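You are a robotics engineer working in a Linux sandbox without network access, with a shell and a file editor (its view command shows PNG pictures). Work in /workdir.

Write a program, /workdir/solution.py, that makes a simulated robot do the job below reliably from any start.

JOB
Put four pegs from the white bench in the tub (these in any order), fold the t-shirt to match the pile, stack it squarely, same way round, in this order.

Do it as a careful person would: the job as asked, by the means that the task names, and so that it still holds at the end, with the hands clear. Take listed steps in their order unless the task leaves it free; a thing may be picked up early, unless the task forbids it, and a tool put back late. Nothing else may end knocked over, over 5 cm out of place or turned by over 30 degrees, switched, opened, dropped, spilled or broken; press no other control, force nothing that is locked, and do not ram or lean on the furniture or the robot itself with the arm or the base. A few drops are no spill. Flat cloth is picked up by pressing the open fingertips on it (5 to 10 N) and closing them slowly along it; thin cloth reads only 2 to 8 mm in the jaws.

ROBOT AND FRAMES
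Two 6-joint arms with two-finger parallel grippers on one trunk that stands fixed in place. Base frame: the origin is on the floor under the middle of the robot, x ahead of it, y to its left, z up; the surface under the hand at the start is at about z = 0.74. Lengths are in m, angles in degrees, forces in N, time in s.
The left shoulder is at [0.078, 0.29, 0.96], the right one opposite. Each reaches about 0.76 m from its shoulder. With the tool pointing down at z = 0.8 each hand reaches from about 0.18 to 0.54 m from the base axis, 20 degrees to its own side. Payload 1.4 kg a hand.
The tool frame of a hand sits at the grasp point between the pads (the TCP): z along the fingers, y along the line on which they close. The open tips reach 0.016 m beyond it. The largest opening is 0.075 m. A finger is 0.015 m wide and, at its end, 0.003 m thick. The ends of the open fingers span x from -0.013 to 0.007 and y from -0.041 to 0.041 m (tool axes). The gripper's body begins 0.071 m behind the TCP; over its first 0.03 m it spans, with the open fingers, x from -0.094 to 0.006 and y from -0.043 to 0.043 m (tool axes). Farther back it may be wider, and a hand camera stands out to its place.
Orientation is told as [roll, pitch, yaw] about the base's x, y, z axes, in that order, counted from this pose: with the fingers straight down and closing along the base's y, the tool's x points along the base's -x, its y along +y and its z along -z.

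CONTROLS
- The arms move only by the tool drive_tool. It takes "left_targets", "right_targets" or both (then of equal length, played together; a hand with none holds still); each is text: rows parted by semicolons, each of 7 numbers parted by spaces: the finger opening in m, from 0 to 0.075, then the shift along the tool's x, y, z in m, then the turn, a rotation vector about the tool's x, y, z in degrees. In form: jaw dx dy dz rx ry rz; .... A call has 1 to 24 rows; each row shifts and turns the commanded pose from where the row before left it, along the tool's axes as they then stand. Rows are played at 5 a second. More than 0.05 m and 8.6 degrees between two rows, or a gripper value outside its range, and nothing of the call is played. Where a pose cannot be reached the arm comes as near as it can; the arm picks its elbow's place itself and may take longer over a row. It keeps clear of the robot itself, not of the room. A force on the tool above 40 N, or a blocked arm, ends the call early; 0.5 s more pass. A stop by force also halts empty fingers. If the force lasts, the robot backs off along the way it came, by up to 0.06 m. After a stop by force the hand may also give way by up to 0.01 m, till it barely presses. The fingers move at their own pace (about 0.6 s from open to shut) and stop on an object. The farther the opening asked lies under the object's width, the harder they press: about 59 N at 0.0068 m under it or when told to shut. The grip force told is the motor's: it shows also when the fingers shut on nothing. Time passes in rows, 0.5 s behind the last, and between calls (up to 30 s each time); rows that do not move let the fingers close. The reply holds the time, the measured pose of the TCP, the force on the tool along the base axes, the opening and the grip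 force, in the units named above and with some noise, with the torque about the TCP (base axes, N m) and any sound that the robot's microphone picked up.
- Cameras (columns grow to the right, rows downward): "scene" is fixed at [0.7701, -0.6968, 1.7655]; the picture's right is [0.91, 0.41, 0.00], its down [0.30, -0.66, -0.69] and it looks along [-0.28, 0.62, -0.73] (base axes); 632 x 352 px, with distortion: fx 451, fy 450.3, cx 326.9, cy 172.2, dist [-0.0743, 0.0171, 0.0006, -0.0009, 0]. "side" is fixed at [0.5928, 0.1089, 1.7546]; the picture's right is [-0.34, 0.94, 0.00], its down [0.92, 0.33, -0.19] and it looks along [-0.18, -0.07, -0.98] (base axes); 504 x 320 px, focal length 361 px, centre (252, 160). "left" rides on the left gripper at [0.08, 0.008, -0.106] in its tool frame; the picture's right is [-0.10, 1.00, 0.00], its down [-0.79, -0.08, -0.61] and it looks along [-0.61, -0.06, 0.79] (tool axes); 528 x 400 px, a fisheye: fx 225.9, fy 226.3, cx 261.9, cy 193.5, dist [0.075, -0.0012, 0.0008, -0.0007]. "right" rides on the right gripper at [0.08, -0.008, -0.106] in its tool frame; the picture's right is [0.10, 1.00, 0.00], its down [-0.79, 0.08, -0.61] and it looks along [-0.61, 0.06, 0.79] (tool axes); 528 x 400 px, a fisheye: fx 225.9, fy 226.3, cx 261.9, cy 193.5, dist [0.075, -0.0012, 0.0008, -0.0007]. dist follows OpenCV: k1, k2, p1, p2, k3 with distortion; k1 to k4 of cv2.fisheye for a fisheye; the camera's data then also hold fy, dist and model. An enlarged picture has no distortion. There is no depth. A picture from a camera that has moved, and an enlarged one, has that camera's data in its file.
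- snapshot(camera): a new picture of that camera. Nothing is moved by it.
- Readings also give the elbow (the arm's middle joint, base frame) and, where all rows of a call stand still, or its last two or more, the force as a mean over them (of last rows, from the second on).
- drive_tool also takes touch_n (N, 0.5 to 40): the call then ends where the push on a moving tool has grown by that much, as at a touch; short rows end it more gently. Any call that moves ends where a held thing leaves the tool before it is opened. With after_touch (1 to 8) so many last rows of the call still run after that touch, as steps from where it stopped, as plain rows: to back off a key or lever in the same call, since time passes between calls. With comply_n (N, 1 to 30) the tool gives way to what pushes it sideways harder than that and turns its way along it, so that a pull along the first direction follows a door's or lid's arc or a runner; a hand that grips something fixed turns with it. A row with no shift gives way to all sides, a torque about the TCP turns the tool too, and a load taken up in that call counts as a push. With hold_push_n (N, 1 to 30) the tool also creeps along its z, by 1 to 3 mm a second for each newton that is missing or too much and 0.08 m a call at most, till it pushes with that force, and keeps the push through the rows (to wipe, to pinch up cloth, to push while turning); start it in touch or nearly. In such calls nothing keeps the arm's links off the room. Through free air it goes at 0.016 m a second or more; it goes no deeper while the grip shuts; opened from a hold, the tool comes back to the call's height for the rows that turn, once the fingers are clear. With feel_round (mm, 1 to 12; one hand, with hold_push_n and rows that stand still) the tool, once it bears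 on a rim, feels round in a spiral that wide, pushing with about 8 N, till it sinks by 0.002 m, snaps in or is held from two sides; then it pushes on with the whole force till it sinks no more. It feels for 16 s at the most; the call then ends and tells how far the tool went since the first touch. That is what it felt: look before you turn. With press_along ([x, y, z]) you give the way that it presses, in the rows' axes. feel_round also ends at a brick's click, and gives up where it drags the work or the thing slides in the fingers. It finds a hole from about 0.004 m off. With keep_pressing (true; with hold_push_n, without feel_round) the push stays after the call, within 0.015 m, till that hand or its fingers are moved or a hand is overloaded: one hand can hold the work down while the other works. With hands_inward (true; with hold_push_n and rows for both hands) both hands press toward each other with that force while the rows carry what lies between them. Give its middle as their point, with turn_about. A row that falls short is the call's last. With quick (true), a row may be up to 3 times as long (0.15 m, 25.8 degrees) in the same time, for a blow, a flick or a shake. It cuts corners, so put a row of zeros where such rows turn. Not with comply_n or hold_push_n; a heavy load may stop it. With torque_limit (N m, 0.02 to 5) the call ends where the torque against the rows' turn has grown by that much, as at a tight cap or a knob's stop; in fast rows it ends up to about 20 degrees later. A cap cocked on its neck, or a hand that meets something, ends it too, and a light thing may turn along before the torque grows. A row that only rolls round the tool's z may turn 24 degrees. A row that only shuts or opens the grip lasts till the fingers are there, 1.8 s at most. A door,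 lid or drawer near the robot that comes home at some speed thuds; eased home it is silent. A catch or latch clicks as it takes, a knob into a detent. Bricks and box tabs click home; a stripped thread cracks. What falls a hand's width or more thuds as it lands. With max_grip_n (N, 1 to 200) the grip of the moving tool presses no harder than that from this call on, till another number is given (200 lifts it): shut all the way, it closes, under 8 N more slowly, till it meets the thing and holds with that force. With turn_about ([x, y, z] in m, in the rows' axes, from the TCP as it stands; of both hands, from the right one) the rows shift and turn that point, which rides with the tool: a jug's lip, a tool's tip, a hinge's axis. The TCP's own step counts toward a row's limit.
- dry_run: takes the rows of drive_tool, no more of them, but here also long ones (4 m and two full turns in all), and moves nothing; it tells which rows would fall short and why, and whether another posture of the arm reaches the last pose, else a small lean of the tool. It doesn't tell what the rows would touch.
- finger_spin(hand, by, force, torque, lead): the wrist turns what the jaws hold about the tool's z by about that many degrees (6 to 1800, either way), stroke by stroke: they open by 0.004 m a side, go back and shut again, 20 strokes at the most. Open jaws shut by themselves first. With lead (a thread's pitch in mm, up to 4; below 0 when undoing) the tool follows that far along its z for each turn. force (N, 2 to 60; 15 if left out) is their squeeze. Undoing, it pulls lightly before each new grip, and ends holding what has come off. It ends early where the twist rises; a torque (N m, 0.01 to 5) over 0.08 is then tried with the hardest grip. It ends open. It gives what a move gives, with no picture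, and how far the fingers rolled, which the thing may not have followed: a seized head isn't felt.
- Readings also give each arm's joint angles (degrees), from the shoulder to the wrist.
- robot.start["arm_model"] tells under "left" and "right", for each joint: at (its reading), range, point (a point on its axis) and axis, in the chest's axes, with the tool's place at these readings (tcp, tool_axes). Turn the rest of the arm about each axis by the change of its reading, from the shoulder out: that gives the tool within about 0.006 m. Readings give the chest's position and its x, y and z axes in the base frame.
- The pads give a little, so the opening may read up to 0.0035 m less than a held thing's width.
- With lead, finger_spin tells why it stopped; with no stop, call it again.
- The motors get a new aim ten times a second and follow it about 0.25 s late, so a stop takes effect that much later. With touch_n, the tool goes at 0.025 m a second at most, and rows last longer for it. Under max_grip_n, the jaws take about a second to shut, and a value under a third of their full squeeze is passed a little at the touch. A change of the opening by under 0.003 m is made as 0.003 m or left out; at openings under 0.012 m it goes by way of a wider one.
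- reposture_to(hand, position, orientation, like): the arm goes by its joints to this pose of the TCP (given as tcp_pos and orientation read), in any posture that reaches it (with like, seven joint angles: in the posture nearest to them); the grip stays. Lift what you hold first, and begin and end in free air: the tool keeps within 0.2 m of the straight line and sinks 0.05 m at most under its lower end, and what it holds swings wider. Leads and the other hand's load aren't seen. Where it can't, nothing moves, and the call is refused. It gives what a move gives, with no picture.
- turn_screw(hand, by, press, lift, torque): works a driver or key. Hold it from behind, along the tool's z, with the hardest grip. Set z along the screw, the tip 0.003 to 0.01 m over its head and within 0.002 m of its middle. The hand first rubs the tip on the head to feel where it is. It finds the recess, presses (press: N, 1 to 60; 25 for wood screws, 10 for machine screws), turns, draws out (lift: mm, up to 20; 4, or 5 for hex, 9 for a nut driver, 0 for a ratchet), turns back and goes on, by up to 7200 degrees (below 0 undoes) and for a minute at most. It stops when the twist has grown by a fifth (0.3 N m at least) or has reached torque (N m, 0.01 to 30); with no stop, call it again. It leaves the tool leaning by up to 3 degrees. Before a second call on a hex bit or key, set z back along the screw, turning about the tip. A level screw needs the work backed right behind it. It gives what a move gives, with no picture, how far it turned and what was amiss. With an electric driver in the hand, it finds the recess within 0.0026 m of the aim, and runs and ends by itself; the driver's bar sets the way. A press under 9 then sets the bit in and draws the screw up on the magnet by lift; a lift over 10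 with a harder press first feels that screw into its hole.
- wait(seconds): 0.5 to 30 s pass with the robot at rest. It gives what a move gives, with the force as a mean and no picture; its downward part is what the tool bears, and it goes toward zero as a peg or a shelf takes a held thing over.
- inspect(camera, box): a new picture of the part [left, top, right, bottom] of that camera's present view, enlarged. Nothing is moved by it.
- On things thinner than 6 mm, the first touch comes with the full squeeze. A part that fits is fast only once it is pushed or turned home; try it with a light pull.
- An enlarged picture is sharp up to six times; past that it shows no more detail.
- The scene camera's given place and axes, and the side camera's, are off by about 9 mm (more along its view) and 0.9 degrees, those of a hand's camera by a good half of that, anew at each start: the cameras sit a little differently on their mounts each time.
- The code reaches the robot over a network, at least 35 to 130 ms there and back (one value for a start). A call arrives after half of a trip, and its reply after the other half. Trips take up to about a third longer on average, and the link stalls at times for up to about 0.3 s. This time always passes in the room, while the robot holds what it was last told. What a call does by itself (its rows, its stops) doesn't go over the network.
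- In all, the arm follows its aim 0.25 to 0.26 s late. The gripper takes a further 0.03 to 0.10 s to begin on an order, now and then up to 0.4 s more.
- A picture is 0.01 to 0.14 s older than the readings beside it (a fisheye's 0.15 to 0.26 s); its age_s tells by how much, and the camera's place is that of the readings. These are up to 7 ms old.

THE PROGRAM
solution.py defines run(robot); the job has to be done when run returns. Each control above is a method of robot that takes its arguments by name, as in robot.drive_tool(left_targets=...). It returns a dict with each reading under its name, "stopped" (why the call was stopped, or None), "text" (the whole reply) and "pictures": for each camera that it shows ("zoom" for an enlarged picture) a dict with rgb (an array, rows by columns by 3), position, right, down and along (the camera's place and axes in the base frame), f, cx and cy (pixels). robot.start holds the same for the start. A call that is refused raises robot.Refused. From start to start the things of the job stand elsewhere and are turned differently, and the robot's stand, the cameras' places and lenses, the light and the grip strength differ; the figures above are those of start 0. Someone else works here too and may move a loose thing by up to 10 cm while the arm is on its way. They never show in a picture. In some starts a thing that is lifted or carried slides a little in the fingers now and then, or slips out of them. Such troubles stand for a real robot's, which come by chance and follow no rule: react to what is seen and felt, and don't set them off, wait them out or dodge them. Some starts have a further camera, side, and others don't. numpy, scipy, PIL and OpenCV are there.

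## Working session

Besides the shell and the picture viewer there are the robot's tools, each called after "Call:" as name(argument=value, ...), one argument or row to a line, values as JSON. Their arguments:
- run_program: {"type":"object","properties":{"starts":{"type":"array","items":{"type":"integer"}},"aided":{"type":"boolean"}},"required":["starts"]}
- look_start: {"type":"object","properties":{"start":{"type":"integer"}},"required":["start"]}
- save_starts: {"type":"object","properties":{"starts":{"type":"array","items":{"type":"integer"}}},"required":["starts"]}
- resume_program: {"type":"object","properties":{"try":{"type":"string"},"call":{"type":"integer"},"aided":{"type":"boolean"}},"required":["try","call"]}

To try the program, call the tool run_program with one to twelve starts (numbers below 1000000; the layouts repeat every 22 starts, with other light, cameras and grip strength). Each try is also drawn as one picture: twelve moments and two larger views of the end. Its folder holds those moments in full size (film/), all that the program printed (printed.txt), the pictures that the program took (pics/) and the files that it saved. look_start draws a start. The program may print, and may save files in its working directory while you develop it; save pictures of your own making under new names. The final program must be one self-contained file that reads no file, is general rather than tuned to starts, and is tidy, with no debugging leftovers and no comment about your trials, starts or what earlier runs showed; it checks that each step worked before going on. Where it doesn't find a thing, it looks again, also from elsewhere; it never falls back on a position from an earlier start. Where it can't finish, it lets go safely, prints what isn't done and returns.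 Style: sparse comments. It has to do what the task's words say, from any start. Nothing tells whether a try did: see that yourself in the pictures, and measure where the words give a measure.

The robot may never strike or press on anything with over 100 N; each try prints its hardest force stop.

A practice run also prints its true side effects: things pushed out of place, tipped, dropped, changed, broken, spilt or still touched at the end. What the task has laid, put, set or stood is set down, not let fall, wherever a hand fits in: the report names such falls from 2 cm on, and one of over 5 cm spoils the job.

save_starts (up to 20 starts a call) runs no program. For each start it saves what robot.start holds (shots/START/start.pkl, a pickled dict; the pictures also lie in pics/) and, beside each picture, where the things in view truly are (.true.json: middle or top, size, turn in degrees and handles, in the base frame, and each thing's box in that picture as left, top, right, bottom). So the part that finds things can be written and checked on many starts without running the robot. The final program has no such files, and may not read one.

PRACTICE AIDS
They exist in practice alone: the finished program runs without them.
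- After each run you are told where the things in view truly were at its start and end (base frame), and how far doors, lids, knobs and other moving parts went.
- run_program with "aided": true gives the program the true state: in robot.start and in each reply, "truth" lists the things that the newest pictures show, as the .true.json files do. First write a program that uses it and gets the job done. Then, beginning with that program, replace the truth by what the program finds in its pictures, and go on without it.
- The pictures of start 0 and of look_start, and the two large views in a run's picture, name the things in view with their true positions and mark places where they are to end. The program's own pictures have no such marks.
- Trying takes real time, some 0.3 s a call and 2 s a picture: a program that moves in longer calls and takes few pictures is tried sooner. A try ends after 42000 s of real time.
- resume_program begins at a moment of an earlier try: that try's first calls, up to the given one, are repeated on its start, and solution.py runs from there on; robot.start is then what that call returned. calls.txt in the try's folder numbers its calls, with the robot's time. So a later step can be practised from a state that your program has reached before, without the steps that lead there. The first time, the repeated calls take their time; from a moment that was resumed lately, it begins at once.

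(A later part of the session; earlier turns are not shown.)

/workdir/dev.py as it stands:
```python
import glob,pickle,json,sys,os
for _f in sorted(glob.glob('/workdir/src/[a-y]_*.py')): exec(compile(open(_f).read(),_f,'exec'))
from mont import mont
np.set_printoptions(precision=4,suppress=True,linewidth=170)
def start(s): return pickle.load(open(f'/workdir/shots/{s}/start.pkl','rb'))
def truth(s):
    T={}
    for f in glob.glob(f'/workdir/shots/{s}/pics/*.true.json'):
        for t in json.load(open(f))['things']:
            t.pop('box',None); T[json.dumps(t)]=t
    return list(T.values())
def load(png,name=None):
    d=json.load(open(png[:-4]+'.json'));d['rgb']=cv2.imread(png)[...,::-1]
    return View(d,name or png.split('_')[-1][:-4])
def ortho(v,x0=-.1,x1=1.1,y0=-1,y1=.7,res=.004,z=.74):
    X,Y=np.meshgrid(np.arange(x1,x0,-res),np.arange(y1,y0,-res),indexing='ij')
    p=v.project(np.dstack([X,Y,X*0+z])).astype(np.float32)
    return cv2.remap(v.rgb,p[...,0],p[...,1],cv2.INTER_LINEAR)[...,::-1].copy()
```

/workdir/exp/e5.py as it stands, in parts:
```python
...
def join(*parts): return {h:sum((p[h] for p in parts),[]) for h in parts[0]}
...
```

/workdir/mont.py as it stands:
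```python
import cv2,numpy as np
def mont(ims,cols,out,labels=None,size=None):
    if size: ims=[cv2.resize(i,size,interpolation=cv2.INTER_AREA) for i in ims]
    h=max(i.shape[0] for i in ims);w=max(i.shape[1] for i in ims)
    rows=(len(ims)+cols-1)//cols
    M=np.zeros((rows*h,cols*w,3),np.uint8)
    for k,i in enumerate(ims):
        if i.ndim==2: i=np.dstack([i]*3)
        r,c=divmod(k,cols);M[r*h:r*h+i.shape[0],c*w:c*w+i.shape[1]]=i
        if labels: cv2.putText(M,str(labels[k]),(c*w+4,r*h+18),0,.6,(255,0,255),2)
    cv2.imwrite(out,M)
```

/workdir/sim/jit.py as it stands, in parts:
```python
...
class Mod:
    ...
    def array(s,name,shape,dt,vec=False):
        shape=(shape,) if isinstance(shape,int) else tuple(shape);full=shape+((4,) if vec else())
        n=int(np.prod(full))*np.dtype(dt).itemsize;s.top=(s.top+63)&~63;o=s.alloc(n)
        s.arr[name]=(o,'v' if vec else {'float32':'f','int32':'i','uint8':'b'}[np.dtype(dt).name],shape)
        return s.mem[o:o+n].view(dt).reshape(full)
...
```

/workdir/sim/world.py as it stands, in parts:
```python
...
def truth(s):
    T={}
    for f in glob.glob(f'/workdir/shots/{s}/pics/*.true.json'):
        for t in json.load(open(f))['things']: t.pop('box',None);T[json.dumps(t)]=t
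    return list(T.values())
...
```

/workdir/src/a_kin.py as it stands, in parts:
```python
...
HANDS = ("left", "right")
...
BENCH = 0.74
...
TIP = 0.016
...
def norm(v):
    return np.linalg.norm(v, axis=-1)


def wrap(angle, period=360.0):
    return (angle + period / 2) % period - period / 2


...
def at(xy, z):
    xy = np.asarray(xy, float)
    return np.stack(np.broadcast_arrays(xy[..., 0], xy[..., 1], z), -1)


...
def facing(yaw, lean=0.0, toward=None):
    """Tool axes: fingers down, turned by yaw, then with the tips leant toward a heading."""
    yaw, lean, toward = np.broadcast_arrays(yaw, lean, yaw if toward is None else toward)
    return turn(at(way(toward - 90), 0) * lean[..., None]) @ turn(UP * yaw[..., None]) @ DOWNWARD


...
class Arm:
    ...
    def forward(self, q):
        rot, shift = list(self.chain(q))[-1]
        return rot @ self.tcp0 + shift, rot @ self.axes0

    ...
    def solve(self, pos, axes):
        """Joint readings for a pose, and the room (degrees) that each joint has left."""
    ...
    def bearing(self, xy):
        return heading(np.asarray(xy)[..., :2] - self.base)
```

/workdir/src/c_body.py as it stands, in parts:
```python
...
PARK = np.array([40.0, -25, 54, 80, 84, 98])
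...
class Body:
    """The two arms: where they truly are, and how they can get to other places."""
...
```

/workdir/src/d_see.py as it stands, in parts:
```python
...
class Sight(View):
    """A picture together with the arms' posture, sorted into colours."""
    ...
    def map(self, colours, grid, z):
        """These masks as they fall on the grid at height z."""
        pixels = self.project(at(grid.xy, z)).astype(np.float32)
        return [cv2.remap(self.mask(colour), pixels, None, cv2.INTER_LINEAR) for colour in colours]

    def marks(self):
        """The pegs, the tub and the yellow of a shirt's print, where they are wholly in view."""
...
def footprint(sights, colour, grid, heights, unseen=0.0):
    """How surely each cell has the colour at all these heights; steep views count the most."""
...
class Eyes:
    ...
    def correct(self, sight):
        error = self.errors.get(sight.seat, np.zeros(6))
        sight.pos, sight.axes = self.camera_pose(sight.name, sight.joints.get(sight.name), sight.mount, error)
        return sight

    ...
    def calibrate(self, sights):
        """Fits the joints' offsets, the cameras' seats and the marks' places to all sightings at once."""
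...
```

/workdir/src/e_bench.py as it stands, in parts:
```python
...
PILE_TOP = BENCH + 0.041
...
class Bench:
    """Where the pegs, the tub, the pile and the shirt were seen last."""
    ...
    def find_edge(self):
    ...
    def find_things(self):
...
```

```bash
cd /workdir && for s in 5 9 14 15 18 20 21; do echo "=== $s"; sed 's/array//g; s/  */ /g' runs/012_start$s/log.txt | grep -v "pile score" | grep -v "tub moved" | awk '!/seen/ || NR<6' | cut -c1-220 | head -34; tail -n 3 runs/012_start$s/printed.txt | cut -c1-200; done
```

```text
=== 5
[5 2s 15] seen [('tub', ([0.357, 0.174]), 110), ('peg', ([0.628, 0.073]), 121), ('peg', ([0.497, 0.025]), 176), ('peg', ([ 0.713, -0.145]), 61), ('peg', ([0.209, 0.303]), 171)]
[34 39s 160] seen [('tub', ([0.356, 0.174]), 111), ('peg', ([0.629, 0.073]), 121), ('peg', ([0.497, 0.025]), 176), ('peg', ([ 0.713, -0.145]), 59), ('peg', ([0.209, 0.303]), 169)]
[34 39s 161] bias [([-0.78 , 0.259, -0.147, 2.025, 0.136, -1.694]), ([ 1.393, 1.144, -0.533, -1.757, 0.886, -2.619])]
[34 39s 161] edge [0.159 0. ] 0.0 73
[34 39s 161] seen [('tub', ([0.35 , 0.181]), 113), ('peg', ([0.212, 0.296]), 166), ('peg', ([0.622, 0.082]), 120), ('peg', ([0.488, 0.029]), 175), ('peg', ([ 0.708, -0.135]), 56)]
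[36 44s 176] peg left [0.212 0.296] 3.7256 [([-0.004, 0.003])]
[37 48s 191] gripped [0.225 0.296 0.745] 0.0125 [0.7 0.7 0. ]
[40 53s 211] lowered [0.375 0.171 0.761] 0.0125 [-0.5 -0.5 0.6]
[48 61s 246] peg left [0.621 0.082] 1.2341 [([ 0.009, -0.005])]
[49 66s 268] gripped [0.63 0.076 0.747] 0.0147 [ 2.2 -0.3 0.4]
[52 71s 300] lowered [0.347 0.203 0.765] 0.0147 [-0.6 -1.3 3. ]
[60 79s 341] peg left [0.488 0.029] 0.1273 [([-0.001, 0.001])]
[61 83s 360] gripped [0.487 0.028 0.747] 0.0145 [-1.9 0.4 1. ]
[64 87s 389] lowered [0.352 0.174 0.764] 0.0145 [-1. -0.2 5.3]
[72 96s 432] peg right [ 0.708 -0.135] 7.7458 []
[73 100s 445] gripped [ 0.698 -0.149 0.746] 0.0165 [-9.7 -0.3 1.3]
[76 104s 470] lowered [0.337 0.199 0.788] 0.0165 [ 0.6 -0.3 4.1]
[82 109s 493] tub plan 0.7401 [0.48 0.39] 90.0 [ 0.012 0.005 -1. ]
[85 117s 521] tub gripped [0.372 0.123 0.771] 0.0026 [-0.6 0.4 1. ]
    if min(norm(bench.tub.origin - self.body.arm[h].base) for h in HANDS) > 0.64:
                ^^^^^^^^^^^^^^^^
AttributeError: 'NoneType' object has no attribute 'origin'
=== 9
[5 2s 14] seen [('tub', ([ 0.705, -0.058]), 95), ('peg', ([0.596, 0.186]), 104), ('peg', ([0.469, 0.132]), 27), ('peg', ([0.423, 0.214]), 27)]
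[34 38s 167] seen [('tub', ([ 0.705, -0.059]), 95), ('peg', ([0.597, 0.184]), 104), ('peg', ([0.47 , 0.132]), 27), ('peg', ([0.423, 0.213]), 24)]
[34 38s 167] bias [([ 0.331, -0.091, 0.314, -2.899, 2.175, 3.539]), ([-0.617, 0.628, -0.669, -0.644, -0.913, -1.306])]
[34 38s 167] edge [ 0.256 -0.004] -1.0 250
[34 38s 168] seen [('tub', ([ 0.694, -0.058]), 95), ('pile', ([ 0.486, -0.59 ]), 9), ('peg', ([0.584, 0.188]), 101), ('peg', ([0.324, 0.031]), 148), ('peg', ([0.409, 0.215]), 27), ('peg', ([0.456, 0.131]), 29)]
[34 38s 168] tub plan 11.862 [0.48 0.39] -180.0 [ 0.814 0.058 -0.578]
[36 44s 184] FAIL the tub has moved
[41 46s 200] tub plan 11.9105 [0.48 0.39] -180.0 [ 0.816 0.058 -0.575]
[44 54s 230] tub gripped [0.674 0.001 0.775] 0.0025 [-1.9 0.2 0.4]
[53 68s 311] peg left [0.41 0.214] 0.3763 [([-0.007, 0.002])]
[54 72s 329] gripped [0.405 0.216 0.746] 0.0145 [-1.9 1.2 3.4]
[57 76s 359] lowered [0.51 0.388 0.762] 0.0145 [0.3 0. 1.1]
[65 84s 402] peg left [0.459 0.133] 0.0024 [([-0.003, 0.005])]
[66 89s 419] gripped [0.459 0.139 0.748] 0.0133 [ 4.3 -0.6 0.3]
[69 93s 444] lowered [0.485 0.37 0.766] 0.0133 [ 0.5 -0.4 1.6]
[77 102s 486] peg left [0.328 0.028] 0.3999 [([ 0.006, -0. ])]
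[78 106s 503] gripped [0.336 0.027 0.745] 0.0149 [0.4 0. 0.1]
[81 111s 528] lowered [0.494 0.388 0.772] 0.0149 [-2.4 0.4 5.7]
[87 116s 555] tub plan 10.9499 [ 0.694 -0.059] 94.7636 [ 0.025 0.822 -0.57 ]
[89 119s 568] FAIL the tub has moved
[94 122s 583] tub plan 10.9499 [ 0.694 -0.059] 94.7636 [ 0.025 0.822 -0.57 ]
[96 126s 594] FAIL the tub has moved
[101 128s 610] tub plan 10.9499 [ 0.694 -0.059] 94.7636 [ 0.025 0.822 -0.57 ]
[103 132s 622] FAIL the tub has moved
[108 134s 633] tub plan 10.9499 [ 0.694 -0.059] 94.7636 [ 0.025 0.822 -0.57 ]
[110 138s 641] FAIL the tub has moved
[115 140s 652] tub plan 10.8782 [ 0.694 -0.059] 94.7636 [ 0.052 0.82 -0.57 ]
[117 144s 662] FAIL the tub has moved
[122 146s 672] tub plan 10.8782 [ 0.694 -0.059] 94.7636 [ 0.052 0.82 -0.57 ]
[124 150s 680] FAIL the tub has moved
[129 153s 689] tub plan 10.9499 [ 0.694 -0.059] 94.7636 [ 0.025 0.822 -0.57 ]
[131 156s 697] FAIL the tub has moved
[136 159s 706] tub plan 10.9499 [ 0.694 -0.059] 94.7636 [ 0.025 0.822 -0.57 ]
[138 162s 712] FAIL the tub has moved
=== 14
[5 2s 14] seen [('tub', ([ 0.639, -0.001]), 58), ('peg', ([0.73 , 0.389]), 103), ('peg', ([0.449, 0.082]), 163), ('peg', ([0.379, 0.323]), 34)]
[34 38s 165] seen [('tub', ([ 0.639, -0. ]), 58), ('peg', ([0.73 , 0.389]), 104), ('peg', ([0.447, 0.083]), 163), ('peg', ([0.379, 0.323]), 34), ('peg', ([0.253, 0.296]), 14)]
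[34 38s 166] bias [([ 1.101, 0.21 , -0.634, -1.445, 1.253, 1.051]), ([-1.035, 0.827, -0.54 , 1.674, 0.49 , 0.009])]
[34 38s 166] edge [ 0.149 -0.005] -2.0 155
[34 38s 166] seen [('tub', ([ 0.64 , -0.014]), 58), ('peg', ([0.737, 0.378]), 104), ('peg', ([0.451, 0.074]), 166), ('peg', ([0.265, 0.267]), 9), ('peg', ([0.385, 0.318]), 36)]
[34 38s 167] tub plan 4.9196 [0.53 0.39] 90.0 [ 0.569 -0.356 -0.741]
[36 43s 184] FAIL the tub has moved
[41 46s 198] tub plan 4.9795 [0.53 0.39] 90.0 [ 0.576 -0.355 -0.737]
[44 54s 227] tub gripped [ 0.606 -0.068 0.769] 0.0026 [-1.4 -0.4 -0.5]
[53 68s 303] peg left [0.451 0.074] 0.1727 [([0.001, 0.004])]
[54 72s 320] gripped [0.452 0.079 0.744] 0.0146 [-0.7 -0.8 0. ]
[57 76s 351] lowered [0.538 0.372 0.764] 0.0146 [-0.1 0. 1.1]
[65 85s 395] peg left [0.267 0.268] 0.4311 []
[66 88s 411] gripped [0.268 0.27 0.746] 0.0149 [ 0.1 -0.8 0.6]
[69 93s 441] lowered [0.519 0.396 0.765] 0.0149 [-0.6 0.8 1.7]
[77 102s 490] peg left [0.388 0.319] 0.179 [([0.008, 0.002])]
[78 107s 506] gripped [0.397 0.321 0.745] 0.0146 [0.1 0.3 0.4]
[81 112s 530] lowered [0.548 0.392 0.779] 0.0146 [1.3 0.7 5.9]
[150 210s 812] END 13 3 1
=== 15
[5 2s 14] seen [('tub', ([0.778, 0.074]), 163), ('peg', ([0.472, 0.34 ]), 173), ('peg', ([0.584, 0.298]), 174), ('peg', ([0.567, 0.068]), 97)]
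[34 37s 157] seen [('tub', ([0.778, 0.074]), 163), ('peg', ([0.472, 0.34 ]), 173), ('peg', ([0.584, 0.298]), 173), ('peg', ([0.568, 0.068]), 99)]
[34 37s 158] bias [([ 1.095, -0.112, 0.143, -1.426, -1.331, -2.631]), ([-1.093, 0.827, 0.124, 3.772, 2.096, 2.861])]
[34 37s 158] edge [ 0.247 -0.009] -2.0 299
[34 37s 159] seen [('tub', ([0.76 , 0.058]), 163), ('pile', ([ 0.588, -0.496]), -17), ('peg', ([0.458, 0.328]), 171), ('peg', ([0.548, 0.056]), 98), ('peg', ([0.568, 0.285]), 170), ('peg', ([0.355, 0.039]), 39)]
[34 37s 159] FAIL the tub cannot be reached
[38 37s 171] FAIL the tub cannot be reached
[42 37s 179] tub plan 18.2121 [0.38 0.21] -180.0 [ 0.821 -0.228 -0.524]
[45 49s 213] tub gripped [0.759 0.112 0.775] 0.0026 [-0.9 0.5 0.2]
[54 63s 292] peg left [0.526 0.053] 0.2419 [([ 0.002, -0. ])]
[55 66s 307] gripped [0.528 0.053 0.747] 0.0145 [-3.8 2.3 1.8]
[58 70s 334] lowered [0.395 0.189 0.761] 0.0145 [ 1.2 -0.1 1. ]
[66 79s 373] peg left [0.459 0.329] 0.0093 [([-0.001, -0.001])]
[67 83s 389] gripped [0.459 0.328 0.747] 0.0145 [ 3.7 -0.7 -0.4]
[70 87s 414] lowered [0.392 0.229 0.76 ] 0.0145 [ 1. -0.7 0.4]
[78 96s 449] peg left [0.568 0.285] 0.136 [([-0. , 0.003])]
[79 100s 463] gripped [0.568 0.287 0.744] 0.0149 [ 2.3 0.1 -0.2]
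[82 104s 484] lowered [0.393 0.203 0.762] 0.0149 [-2. 0.9 3.8]
[90 113s 521] peg left [0.356 0.039] 0.0003 [([0.007, 0.003])]
[91 117s 535] gripped [0.362 0.042 0.744] 0.0145 [ 0.1 0.4 -0.6]
[94 122s 558] lowered [0.402 0.211 0.767] 0.0145 [0.3 0. 3.7]
[100 127s 580] tub plan 0.1209 [0.48 0.39] -180.0 [ 0.016 0.001 -1. ]
[103 135s 601] tub gripped [0.395 0.156 0.769] 0.0026 [-1.7 1. 1. ]
[110 143s 636] tub plan 9.9172 [0.743 0.064] 163.3008 [ 0.817 -0.002 -0.577]
[113 152s 652] tub gripped [0.456 0.34 0.769] 0.0026 [-0.1 -0.2 0.8]
[120 162s 685] END 9 4 0
=== 18
[5 2s 14] seen [('tub', ([0.682, 0.106]), 2), ('peg', ([0.752, 0.242]), 45), ('peg', ([0.206, 0.287]), 0), ('peg', ([ 0.356, -0.031]), 90)]
[34 37s 164] seen [('tub', ([0.682, 0.105]), 3), ('peg', ([0.752, 0.242]), 45), ('peg', ([0.203, 0.287]), 0), ('peg', ([ 0.356, -0.031]), 90)]
[34 37s 165] bias [([ 0.832, 1.315, -1.364, -2.458, -0.481, -1.641]), ([-1.414, 0.863, -1.303, 3.296, 0.409, -1.276])]
[34 37s 165] edge [0.16 0. ] 0.0 50
[34 37s 166] seen [('tub', ([0.693, 0.113]), 4), ('pile', ([ 0.377, -0.483]), 11), ('peg', ([0.232, 0.301]), 171), ('peg', ([ 0.365, -0.023]), 90), ('peg', ([ 0.227, -0.062]), -180), ('peg', ([0.766, 0.249]), 45)]
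[34 37s 166] tub plan 5.9267 [0.48 0.39] 0.0 [ 0.781 0.046 -0.622]
[35 43s 181] > stopped in row 11 (left hand): the arm was blocked; the commanded pose is now the measured one
[35 43s 181] FAIL a movement was stopped (stopped in row 11 (left hand): the arm was blocked; the commanded pose is now the measured one)
[40 46s 196] tub plan 5.6077 [0.48 0.39] 0.0 [ 0.774 0.021 -0.633]
[43 54s 225] tub gripped [0.699 0.067 0.77 ] 0.0027 [-1.3 1.2 1. ]
[52 68s 301] peg left [0.231 0.301] 0.4059 []
[53 71s 317] gripped [0.235 0.308 0.742] 0.0144 [0.5 0.1 0.3]
[56 76s 349] lowered [0.508 0.4 0.757] 0.0144 [ 0.3 -0.2 0.8]
[64 85s 397] peg left [ 0.363 -0.025] 0.0053 []
[65 88s 412] gripped [ 0.367 -0.019 0.749] 0.0133 [ 0.3 -0.1 0.4]
[68 93s 440] lowered [0.485 0.383 0.765] 0.0137 [-0.1 -0.6 5.4]
[76 102s 484] peg left [ 0.229 -0.062] 4.4461 [([-0.009, -0.001])]
[77 104s 490] > left hand out of reach, approached as far as the arm can: row 6 (row 6: the arm would meet the robot's body; short by 0.009 m and 0.0 degrees)
[77 104s 490] FAIL a movement was stopped (out of reach)
[79 109s 507] > left hand out of reach, approached as far as the arm can: row 11 (row 11: joint 4 at its end (1 is at the shoulder); short by 0.061 m and 20.0 degrees
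  File "solution.py", line 519, in play
    raise Failure("a movement was stopped (%s)" % (self.body.now["stopped"] or "out of reach"))
<run_path>.Failure: a movement was stopped (out of reach)
=== 20
[5 2s 14] seen [('tub', ([0.728, 0.01 ]), 90), ('peg', ([0.655, 0.172]), 166), ('peg', ([0.532, 0.348]), 124), ('peg', ([ 0.289, -0.04 ]), 169), ('peg', ([0.336, 0.291]), 50)]
[34 38s 157] seen [('tub', ([0.728, 0.01 ]), 90), ('peg', ([0.654, 0.174]), 163), ('peg', ([0.532, 0.349]), 124), ('peg', ([ 0.289, -0.04 ]), 169), ('peg', ([0.337, 0.291]), 45)]
[34 38s 157] bias [([ 0.598, 0.957, -1.487, 1.058, -0.456, -1.748]), ([-0.51 , 0.781, 0.467, 0.812, 1.464, -1.283])]
[34 38s 157] edge [ 0.2 -0.003] -1.0 267
[34 38s 158] seen [('tub', ([0.727, 0.001]), 88), ('peg', ([0.533, 0.343]), 124), ('peg', ([0.655, 0.167]), 162), ('peg', ([ 0.282, -0.039]), 166), ('peg', ([0.34 , 0.287]), 45)]
[34 38s 158] tub plan 8.8155 [0.46 0.22] 90.0 [ 0.806 -0.031 -0.591]
[37 48s 199] tub gripped [0.713 0.064 0.774] 0.0027 [ 1.5 -1.3 0.6]
[46 61s 278] peg left [0.534 0.343] 0.0156 [([-0.001, 0.007])]
[47 66s 296] gripped [0.535 0.351 0.748] 0.0143 [0.7 0. 0.8]
[50 70s 325] lowered [0.476 0.22 0.765] 0.0143 [ 0.1 -0.7 -0.2]
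[58 79s 366] peg left [0.654 0.178] 1.2659 [([ 0.01 , -0.003])]
[59 83s 381] gripped [0.665 0.177 0.75 ] 0.0136 [-3.5 1.4 2. ]
[62 87s 407] lowered [0.44 0.219 0.763] 0.0136 [1.1 0.7 0.5]
[70 96s 443] peg left [ 0.282 -0.038] 0.001 [([ 0.004, -0.005])]
[71 100s 460] gripped [ 0.287 -0.044 0.746] 0.015 [ 0.4 -1.1 0.2]
[74 105s 483] lowered [0.462 0.218 0.763] 0.015 [-2.7 -0.2 0.8]
[82 113s 518] peg left [0.34 0.288] 0.0413 [([-0.004, -0.005])]
[83 117s 529] gripped [0.338 0.283 0.746] 0.0139 [1.1 1.3 1.5]
[86 121s 553] lowered [0.451 0.218 0.765] 0.0139 [-0.1 0.2 3.2]
[92 126s 573] tub plan 0.0018 [0.48 0.39] 90.0 [ 0.016 -0. -1. ]
[95 134s 594] tub gripped [0.457 0.156 0.77 ] 0.0027 [0.1 0. 0.2]
[102 142s 623] FAIL the tub cannot be reached
[106 142s 628] FAIL the tub cannot be reached
[110 142s 634] FAIL the tub cannot be reached
[114 142s 639] FAIL the tub cannot be reached
[118 142s 645] FAIL the tub cannot be reached
[122 142s 650] FAIL the tub cannot be reached
[126 142s 655] FAIL the tub cannot be reached
[130 142s 660] FAIL the tub cannot be reached
[134 142s 665] END 13 4 0
=== 21
[5 3s 17] seen [('tub', ([0.771, 0.453]), 56), ('pile', ([ 0.441, -0.426]), 113), ('peg', ([0.26 , 0.508]), 90), ('peg', ([0.558, 0.313]), -180), ('peg', ([0.48 , 0.233]), 135), ('peg', ([0.458, 0.545]), 41)]
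[34 39s 159] seen [('tub', ([0.771, 0.453]), 56), ('pile', ([ 0.438, -0.426]), 114), ('peg', ([0.26 , 0.508]), 90), ('peg', ([0.558, 0.313]), -180), ('peg', ([0.48 , 0.233]), 135), ('peg', ([0.457, 0.545]), 40)]
[34 39s 160] bias [([-0.262, -0.453, -0.348, -2.848, -1.07 , 2.572]), ([-0.222, 0.749, 0.164, -1.39 , 0.744, -2.365])]
[34 39s 160] edge [0.159 0. ] 0.0 113
[34 39s 160] seen [('tub', ([0.779, 0.444]), 58), ('pile', ([ 0.474, -0.416]), 18), ('peg', ([0.485, 0.221]), 135), ('peg', ([0.566, 0.304]), -180), ('peg', ([0.268, 0.5 ]), 99), ('peg', ([0.465, 0.536]), 45)]
[34 39s 160] tub plan 13.9241 [0.42 0.38] 90.0 [ 0.739 -0.395 -0.545]
[36 44s 176] FAIL the tub has moved
[41 47s 193] tub plan 13.9241 [0.42 0.38] 90.0 [ 0.739 -0.395 -0.545]
[44 55s 229] tub gripped [0.737 0.401 0.781] 0.0026 [ 0.9 -0.1 1.3]
[53 68s 302] peg left [0.566 0.304] 0.1227 [([-0.036, 0.012])]
[54 72s 321] gripped [0.53 0.313 0.746] 0.0168 [5. 0.1 1.1]
[57 76s 345] lowered [0.444 0.368 0.774] 0.0168 [0.1 0.1 8. ]
[65 85s 384] peg left [0.487 0.223] 0.0006 [([0.005, 0.005])]
[66 89s 402] gripped [0.492 0.228 0.746] 0.0148 [-1.6 -0.3 0.3]
[69 94s 429] lowered [0.405 0.389 0.762] 0.0148 [-0.2 -0.1 3.9]
[77 102s 469] peg left [0.266 0.499] 0.1265 [([-0.005, 0.011])]
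[78 106s 483] gripped [0.26 0.511 0.744] 0.0156 [0.5 0.6 0.2]
[81 111s 510] lowered [0.428 0.383 0.777] 0.0156 [-0.5 -1. 7.5]
[89 120s 550] peg left [0.465 0.536] 1.0223 [([0.005, 0.01 ])]
[90 125s 567] gripped [0.459 0.534 0.746] 0.0128 [-1.3 0.1 1. ]
[93 129s 583] lowered [0.422 0.375 0.768] 0.0126 [-0.9 -0.5 4.1]
    if min(norm(bench.tub.origin - self.body.arm[h].base) for h in HANDS) > 0.64:
                ^^^^^^^^^^^^^^^^
AttributeError: 'NoneType' object has no attribute 'origin'
```

```bash
cd /workdir && cat tmp/c1.py; ls tmp; ls runs | tr '\n' ' '
```

```text
exec(open('/workdir/dev.py').read())
import time
def setup(s):
    st,rec=pickle.load(open(f'/workdir/runs/011_start{s}/rec.pkl','rb'))
    class R: start=dict(st,pictures={c:0 for c,_,_ in rec})
    b=Body(R);e=Eyes(b);S=[]
    for c,now,p in rec: b.now=now;S.append(Sight(p,c,b))
    return b,e,S
def job(a):
    s,use=a;b,e,S=setup(s);P=np.array([t['centre'][:2] for t in truth(s) if t['name']=='peg'])
    def errs():
        o=[]
        for v in S:
            d=[norm(P-m.frame.origin).min() for m in v.marks() if m.kind=='peg'];o.append('%d'%(1000*np.max(d)) if d else '-')
        return ' '.join(o)
    a0=errs();t=time.time();e.calibrate([S[k] for k in use if k<len(S)]);t=time.time()-t
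    for v in S: e.correct(v)
    return s,''.join(''.join(m.kind[1] for m in v.marks())+' ' for v in S),a0,errs(),t,b
if __name__=='__main__':
    from multiprocessing import Pool
    for s,k,a0,a1,t,b in map(job,[(s,range(16)) for s in(0,1,4,5,7,9,11,13,15,18,20,21)]): print(s,k,'\n  ',a0,'|',a1,'%.1fs'%t)
a10.py
a8.py
a8b.py
a8c.py
a8d.py
a8e.py
balls.py
c1.py
dry.pkl
ft.py
log.txt
packet11.npy
packet17.npy
packet6.npy
packet_hem1_0.004_0.025.npy
packet_hem1_0.008_0.018.npy
packet_hem1_0.02_0.025.npy
packet_hem1_0.03_0.018.npy
packet_hem2_0.004_0.025.npy
packet_hem2_0.008_0.018.npy
packet_hem2_0.02_0.025.npy
packet_hem2_0.03_0.018.npy
packet_one_0.004_0.025.npy
packet_one_0.008_0.018.npy
packet_one_0.02_0.025.npy
packet_one_0.03_0.018.npy
packet_two_0.004_0.025.npy
packet_two_0.008_0.018.npy
packet_two_0.02_0.025.npy
packet_two_0.03_0.018.npy
rec.pkl
strip.npy
v1.py
w
003_start0 005_start0 005_start22 005_start44 005_start66 006_start12 006_start15 006_start19 007_start0 007_start1 007_start10 007_start16 007_start19 007_start2 007_start3 007_start4 007_start5 007_start6 007_start8 007_start9 008_start100 008_start1001 008_start11 008_start12 008_start15 008_start17 008_start19 008_start2 008_start257 008_start6 008_start9999 008_start999999 009_start11 009_start14 009_start16 009_start17 010_start11 010_start14 010_start16 010_start17 011_start0 011_start1 011_start11 011_start13 011_start15 011_start18 011_start20 011_start21 011_start4 011_start5 011_start7 011_start9 012_start0 012_start13 012_start14 012_start15 012_start18 012_start20 012_start21 012_start4 012_start5 012_start9 
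```

```bash
cd /workdir && export OPENBLAS_NUM_THREADS=1 && cat > tmp/c2.py <<'E'
exec(open('/workdir/dev.py').read())
import time
def log(*a): pass
def keep(*a): pass
def setup(s,run='012'):
    st,rec=pickle.load(open(f'/workdir/runs/{run}_start{s}/rec.pkl','rb'))
    class R: start=dict(st,pictures={c:0 for c,_,_ in rec})
    b=Body(R);B=Bench(b);S=[]
    for c,now,p in rec: b.now=now;S.append(Sight(p,c,b))
    return b,B,S
E
cat > tmp/x.py <<'E'
exec(open('/workdir/tmp/c2.py').read())
ims=[]
for s in (4,13,20):
    b,B,S=setup(s)
    ims+= [cv2.resize(v.rgb[...,::-1],(480,330)) for v in S[16:20]]
mont(ims,4,'v/a.png')
E
python3 tmp/x.py
```

```text
(no output)
```

View /workdir/v/a.png

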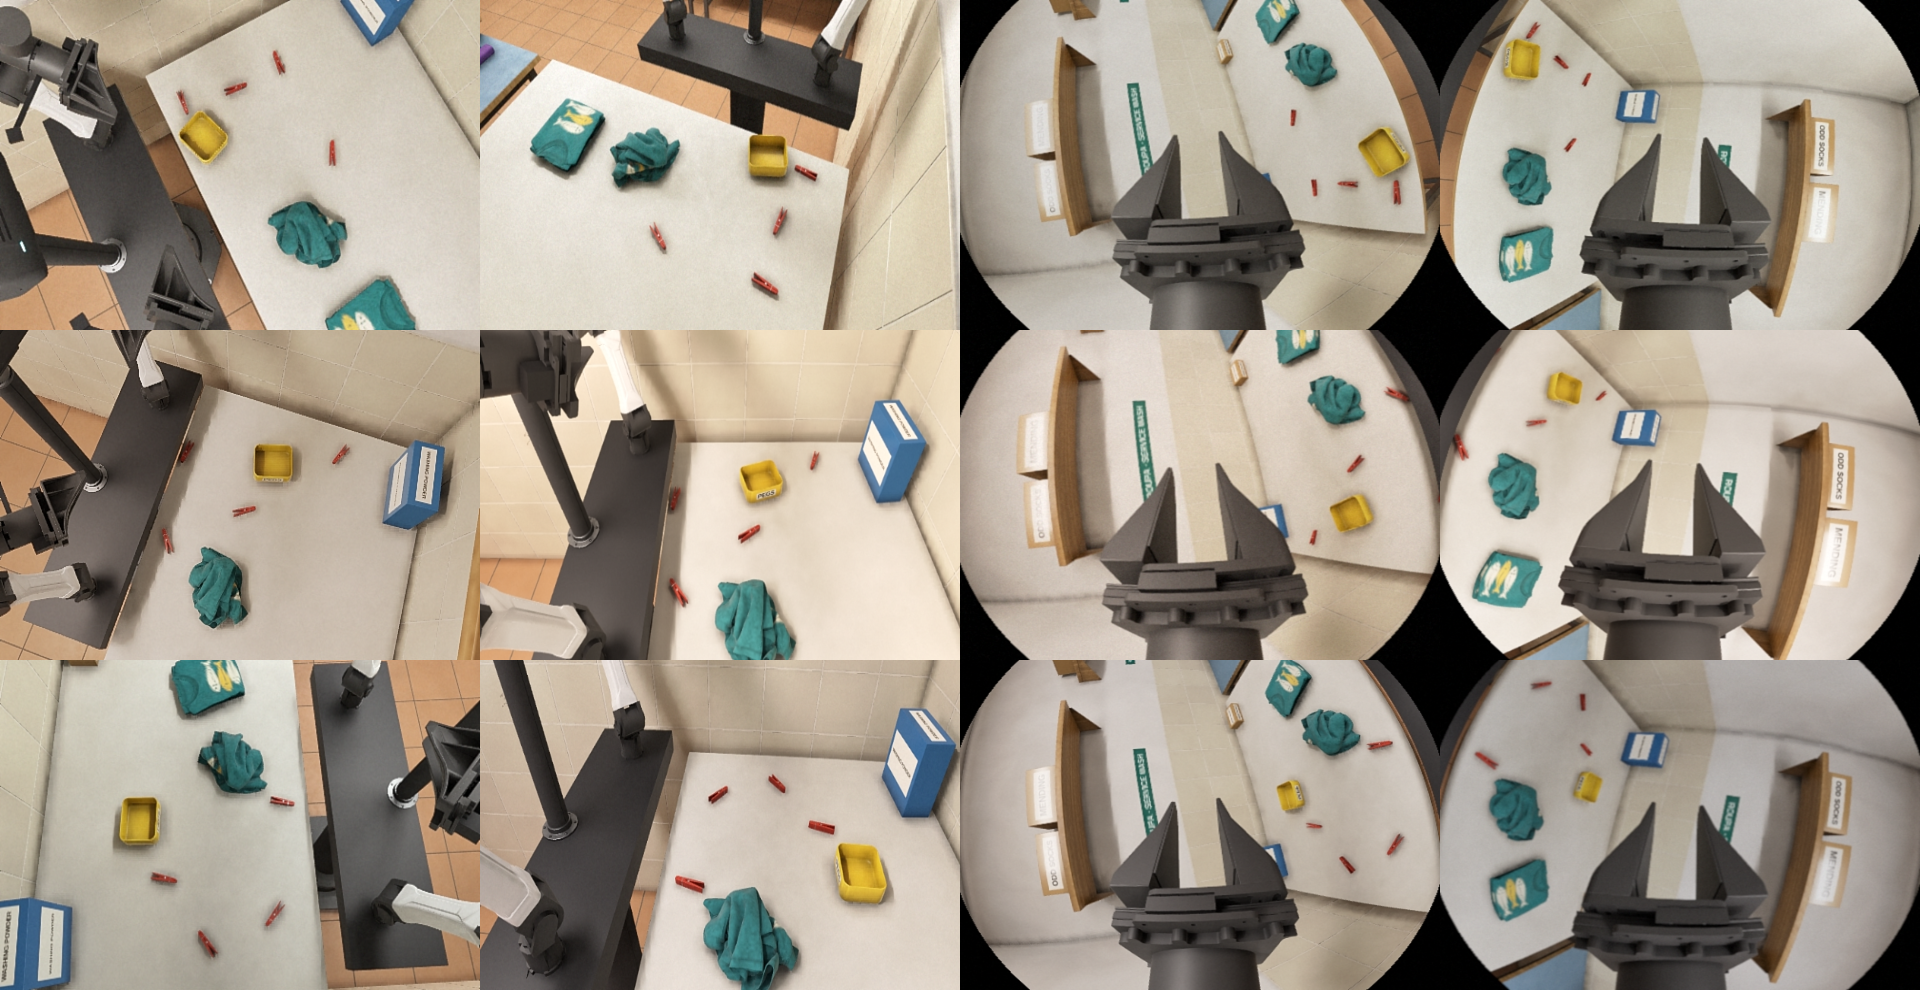

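```bash
cd /workdir && export OPENBLAS_NUM_THREADS=1 && cat > tmp/x.py <<'E'
exec(open('/workdir/tmp/c2.py').read())
ims=[]
for s in (0,4,5,9,13,14,15,18,20,21):
    b,B,S=setup(s);e=B.eyes;P=np.array([t['centre'][:2] for t in truth(s) if t['name']=='peg'])
    def errs():
        o=[]
        for v in S:
            d=[(m.frame.origin-P)[norm(P-m.frame.origin).argmin()] for m in v.marks() if m.kind=='peg'];o.append('%d,%d(%d)'%(*(1000*np.mean(d,0)),len(d)) if d else '-')
        return ' '.join(o[4:])
    t=time.time();e.calibrate(S[16:20]+S[4:16]);t=time.time()-t
    for v in S: e.correct(v)
    print(s,len(P),errs(),'%.1f'%t)
    B.sights=S[16:20];B.find_edge();B.find_things()
    solid=footprint(B.sights,'garment',B.grid,[BENCH+.008,PILE_TOP-.006])
    if s in(4,5,13,14,20): ims+=[(solid[::-1,::-1]*255).astype(np.uint8),ortho(S[19],.08,.9,-.86,.68,.003,.77),(S[19].map(['clear'],B.grid,.77)[0][::-1,::-1]*255).astype(np.uint8)]
mont(ims,3,'v/a.png')
E
python3 tmp/x.py
```

```text
0 4 -3,9(3) 0,9(3) -2,11(3) -1,9(3) 0,12(2) -1,9(3) -4,11(3) 0,9(4) 0,10(3) -1,4(3) -1,9(2) 0,10(3) 0,9(4) 0,9(4) 0,10(4) 1,10(4) - - -47,34(4) 0,9(3) 2.0
4 4 -8,8(3) -10,6(2) -8,8(3) -8,7(3) -9,9(3) -7,9(2) -8,8(3) -6,11(4) -4,11(3) -22,-7(2) -4,6(2) -7,9(2) -6,8(4) -6,9(4) -7,9(4) -7,8(4) -9,9(2) -8,3(1) 2,-24(4) -6,9(3) 1.6
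5 4 -7,4(4) -4,5(2) -3,7(3) -6,10(3) -8,5(4) -8,7(3) -4,6(2) -5,7(3) -6,9(3) -7,9(4) -8,8(4) -5,7(2) -6,5(4) -6,5(4) -5,7(3) -5,6(3) -12,3(1) -8,8(1) 33,-23(4) 32,-22(4) 1.4
9 4 -66,-9(1) 9,-1(1) 6,0(2) 5,-2(3) 6,0(3) 6,0(4) 7,-1(4) 8,0(3) 7,1(3) 8,0(4) 8,0(3) 7,0(4) 8,-1(4) 10,0(3) 7,0(4) 8,0(4) - 7,-1(4) 10,0(3) 28,2(4) 1.2
13 4 2,0(1) 1,1(2) 2,0(3) 2,1(2) 3,3(3) 0,-1(2) 2,1(2) 0,0(3) 0,1(3) 0,-2(3) 3,-1(3) 3,-1(3) 2,1(4) 2,1(4) 2,1(2) 6,4(2) 2,1(4) 2,1(4) 0,6(2) 3,5(2) 1.4
14 4 -39,-23(2) -1,-2(1) 0,-7(2) 0,-3(3) -2,-2(2) -1,0(1) 1,-3(2) 3,-2(3) 0,1(3) 1,-10(3) 2,0(4) 1,-2(3) 2,0(4) 2,-1(4) 2,-2(3) 1,-2(3) - 1,0(4) 2,0(4) 21,-1(3) 1.5
15 4 -1,-9(3) 0,-7(3) 0,-7(3) -5,-6(3) -1,-5(3) 0,-7(3) -4,-8(1) -5,-10(2) 1,-6(3) 1,-10(3) 0,-12(3) 0,-8(3) 0,-8(3) 0,-7(4) 0,-6(4) 0,-7(4) 0,-8(3) 0,-8(4) -1,-6(4) 0,-6(4) 1.5
18 4 -7,-7(2) 6,-13(1) 5,-11(2) 2,-11(2) 4,-8(2) - 2,-11(2) 5,-10(2) 5,-11(2) 26,9(1) 1,-6(4) -10,-3(2) 1,-8(4) 1,-7(4) 3,-8(2) 1,-9(3) 1,-7(4) 1,-8(4) -15,2(2) 2,-10(3) 2.0
20 4 -3,-7(3) -4,-6(3) 0,-6(2) -2,-9(2) -2,-6(3) -1,-7(3) -3,0(3) -3,-8(3) -1,-8(2) 0,-4(3) -4,-12(4) 0,-7(3) -1,-5(4) -1,-6(4) -2,-5(4) 0,-5(4) - -1,-3(4) -1,-4(4) -10,0(4) 1.3
21 4 7,-3(4) 6,-2(3) 8,0(3) 8,-2(3) 8,-1(3) 7,-2(2) 7,-8(2) 6,-4(3) 5,0(4) 8,-9(3) 10,-3(4) 13,-6(2) 8,-1(4) 9,-2(4) 7,-1(3) 5,-3(2) - 8,-1(4) 9,-2(4) 58,-9(3) 1.3
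```

View /workdir/v/a.png

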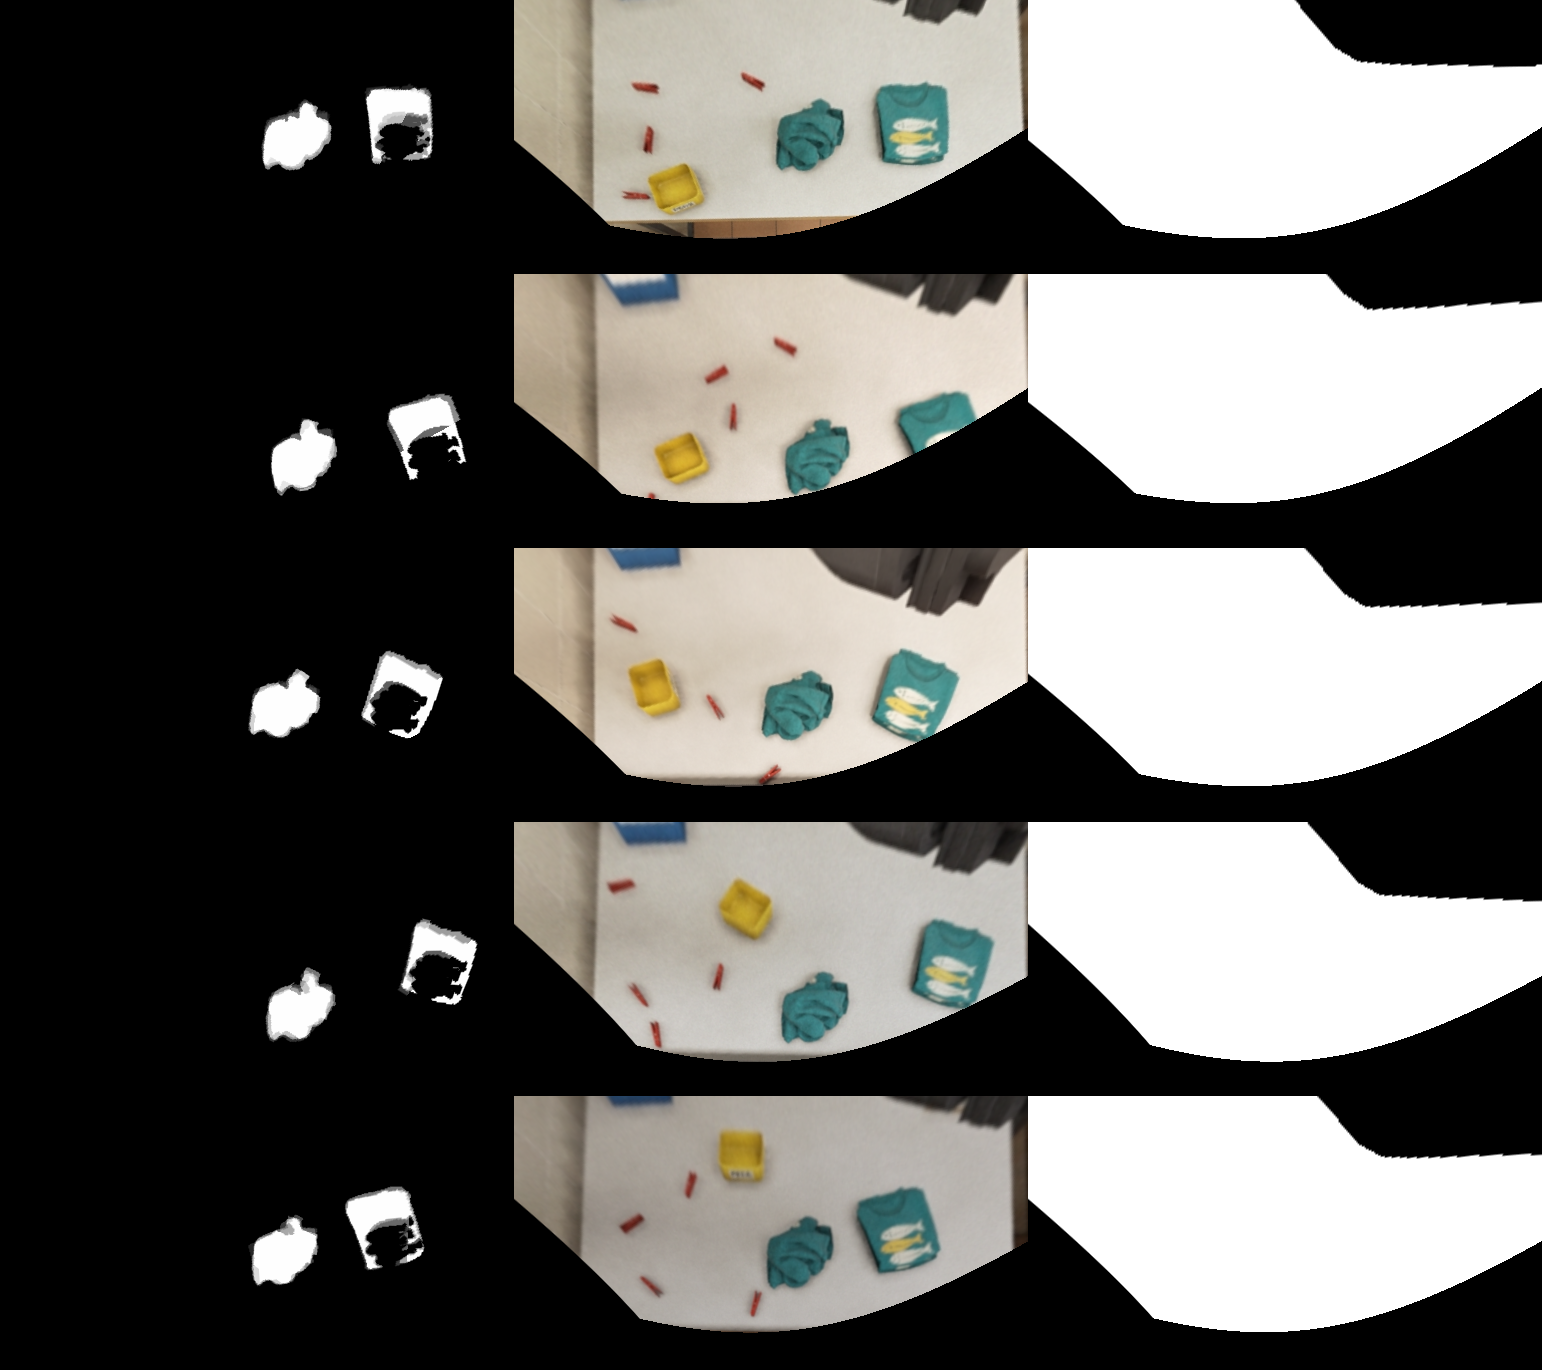

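```bash
cd /workdir && export OPENBLAS_NUM_THREADS=1 && sed -n '74,79p' runs/012_start4/calls.txt | cut -c1-420; echo; sed -n '35,36p' runs/012_start18/calls.txt | cut -c1-900; cat > tmp/x.py <<'E'
exec(open('/workdir/tmp/c2.py').read())
b,B,S=setup(0);a=b.arm['left'];print(a.links,a.offset,a.shoulder,a.longest,sum(a.links[:2]))
for L in range(30,85,5):
    r=np.arange(.5,.8,.001);ax=facing(0,L);q,room=a.solve(at(a.base+r[:,None]*[1,0],.746)-TIP*ax[:,2],ax);k=np.flatnonzero(room.min(1)>0).max();print(L,r[k].round(3),q[k].round())
print(a.forward(PARK),S[18].pos,S[18].axes)
P=np.array([[start(s)['pictures'][c]['position'] for c in('side','scene')] for s in range(22)]);print(P.reshape(22,6).round(2))
for s in range(22):
    print(s,[('%.3f/%.0f'%min((norm(t['centre'][:2]-b.arm[h].base),wrap(t['yaw']-b.arm[h].bearing(t['centre']),180)) for h in HANDS)) for t in truth(s) if t['name']=='peg'],[(np.round(t['top'][:2],2),norm(t['top'][:2]-a.base).round(3)) for t in truth(s) if t['name']=='peg tub'])
E
python3 tmp/x.py
```

```text
74 100.7 s drive_tool
75 100.7 s snapshot
76 101.7 s drive_tool
77 103.7 s drive_tool
78 105.0 s drive_tool

35 42.9 s drive_tool
36 45.6 s drive_tool
[np.float64(0.26398981040941727), np.float64(0.25222392828595785), np.float64(0.07407075581108731)] [ 0.0441 -0.0001  0.1662] [0.02 0.96] 0.5133873389610046 0.5162137386953751
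30 0.622 [-0. 80. 27. 43. 90.  0.]
35 0.643 [-0. 81. 27. 37. 90.  0.]
40 0.664 [-0. 83. 26. 31. 90.  0.]
45 0.683 [-0. 84. 27. 24. 90.  0.]
50 0.701 [-0. 86. 26. 18. 90.  0.]
55 0.717 [-0. 87. 26. 11. 90.  0.]
60 0.731 [-0. 89. 26.  5. 90.  0.]
65 0.742 [-0. 91. 27. -3. 90.  0.]
70 0.752 [ -0.  94.  26. -10.  90.   0.]
75 0.758 [ -0.  95.  27. -17.  90.   0.]
80 0.762 [ -0.  98.  27. -25.  90.   0.]
(array([0.1732, 0.1258, 1.372 ]), array([[-0.6734, -0.3464,  0.6531],
       [-0.7206,  0.1101, -0.6845],
       [ 0.1652, -0.9316, -0.3238]])) [0.0449 0.1406 1.4151] [[-0.2771  0.1505  0.949 ]
 [ 0.1743  0.9791 -0.1044]
 [-0.9449  0.1364 -0.2976]]
[[ 0.59  0.11  1.75  0.77 -0.7   1.77]
 [ 0.46  0.22  2.12  0.89 -0.33  1.44]
 [ 0.64  0.12  1.74  0.65 -0.49  1.51]
 [ 0.71 -0.02  1.77 -0.27  0.63  1.62]
 [ 0.26 -0.19  2.07  0.92  0.29  1.54]
 [ 0.39 -0.27  2.16  0.77  0.36  1.68]
 [ 0.59  0.22  1.74  0.54 -0.57  1.83]
 [ 0.28 -0.2   2.11  0.85 -0.44  1.45]
 [ 0.47  0.31  2.09  0.79 -0.5   1.41]
 [ 0.73 -0.14  2.05  0.76  0.36  1.6 ]
 [ 0.63  0.09  1.77  0.69 -0.46  1.54]
 [ 0.62  0.06  2.14  0.69 -0.57  1.47]
 [ 0.5   0.32  1.73  0.62 -0.41  1.53]
 [ 0.53 -0.28  2.11  0.36 -0.56  1.56]
 [ 0.56  0.36  1.79  0.7  -0.37  1.65]
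 [ 0.63  0.2   1.77  0.96 -0.45  1.45]
 [ 0.63  0.41  1.73  0.92 -0.43  1.4 ]
 [ 0.62  0.12  1.74  0.58 -0.57  1.43]
 [ 0.54 -0.1   2.16  0.28 -0.74  1.9 ]
 [ 0.38  0.37  1.71  0.52 -0.39  1.58]
 [ 0.44  0.36  1.78  0.42 -0.63  1.42]
 [ 0.51  0.51  1.79  0.64 -0.36  1.61]]
0 ['0.535/-72', '0.307/8', '0.720/-50', '0.485/-57'] [(array([0.37, 0.31]), np.float64(0.308))]
1 ['0.403/62', '0.632/23', '0.276/-67', '0.475/-52'] [(array([0.56, 0.06]), np.float64(0.556))]
2 ['0.552/2', '0.374/85', '0.298/-2', '0.512/-85'] [(array([0.73, 0.21]), np.float64(0.673))]
3 ['0.546/-27', '0.476/-13', '0.364/-89', '0.616/-3'] [(array([ 0.77, -0.11]), np.float64(0.821))]
4 ['0.672/38', '0.610/84', '0.443/-6', '0.268/80'] [(array([0.33, 0.19]), np.float64(0.296))]
5 ['0.160/-8', '0.513/28', '0.610/-39', '0.667/44'] [(array([0.35, 0.18]), np.float64(0.318))]
6 ['0.337/52', '0.695/-37', '0.346/-50', '0.505/-64'] [(array([0.56, 0.43]), np.float64(0.512))]
7 ['0.247/-18', '0.214/47', '0.278/-35', '0.379/-18'] [(array([0.67, 0.19]), np.float64(0.623))]
8 ['0.570/83', '0.424/-73', '0.276/49', '0.434/55'] [(array([0.65, 0.15]), np.float64(0.607))]
9 ['0.376/21', '0.349/40', '0.421/53', '0.528/-66'] [(array([ 0.69, -0.06]), np.float64(0.722))]
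10 ['0.424/22', '0.526/84', '0.506/-15', '0.638/-18'] [(array([0.41, 0.35]), np.float64(0.354))]
11 ['0.184/-29', '0.432/2', '0.581/35', '0.375/76'] [(array([0.68, 0.22]), np.float64(0.63))]
12 ['0.408/-3', '0.423/31', '0.524/55', '0.401/-25'] [(array([0.67, 0.4 ]), np.float64(0.623))]
13 ['0.264/75', '0.430/61', '0.149/-61', '0.637/58'] [(array([0.48, 0.26]), np.float64(0.419))]
14 ['0.449/18', '0.326/33', '0.677/-82', '0.207/22'] [(array([ 0.64, -0.01]), np.float64(0.661))]
15 ['0.505/-9', '0.393/80', '0.544/-53', '0.397/-14'] [(array([0.76, 0.07]), np.float64(0.738))]
16 ['0.319/-50', '0.674/-26', '0.549/-46', '0.330/40'] [(array([0.57, 0.37]), np.float64(0.515))]
17 ['0.497/79', '0.291/-23', '0.383/-47', '0.344/60'] [(array([0.75, 0.18]), np.float64(0.697))]
18 ['0.294/-54', '0.707/51', '0.412/52', '0.166/-14'] [(array([0.69, 0.12]), np.float64(0.653))]
19 ['0.594/9', '0.431/-44', '0.298/-50', '0.411/43'] [(array([0.72, 0.2 ]), np.float64(0.662))]
20 ['0.348/-64', '0.479/-60', '0.614/-2', '0.277/51'] [(array([0.73, 0.01]), np.float64(0.734))]
21 ['0.497/4', '0.282/48', '0.425/-34', '0.464/10'] [(array([0.77, 0.45]), np.float64(0.726))]
```

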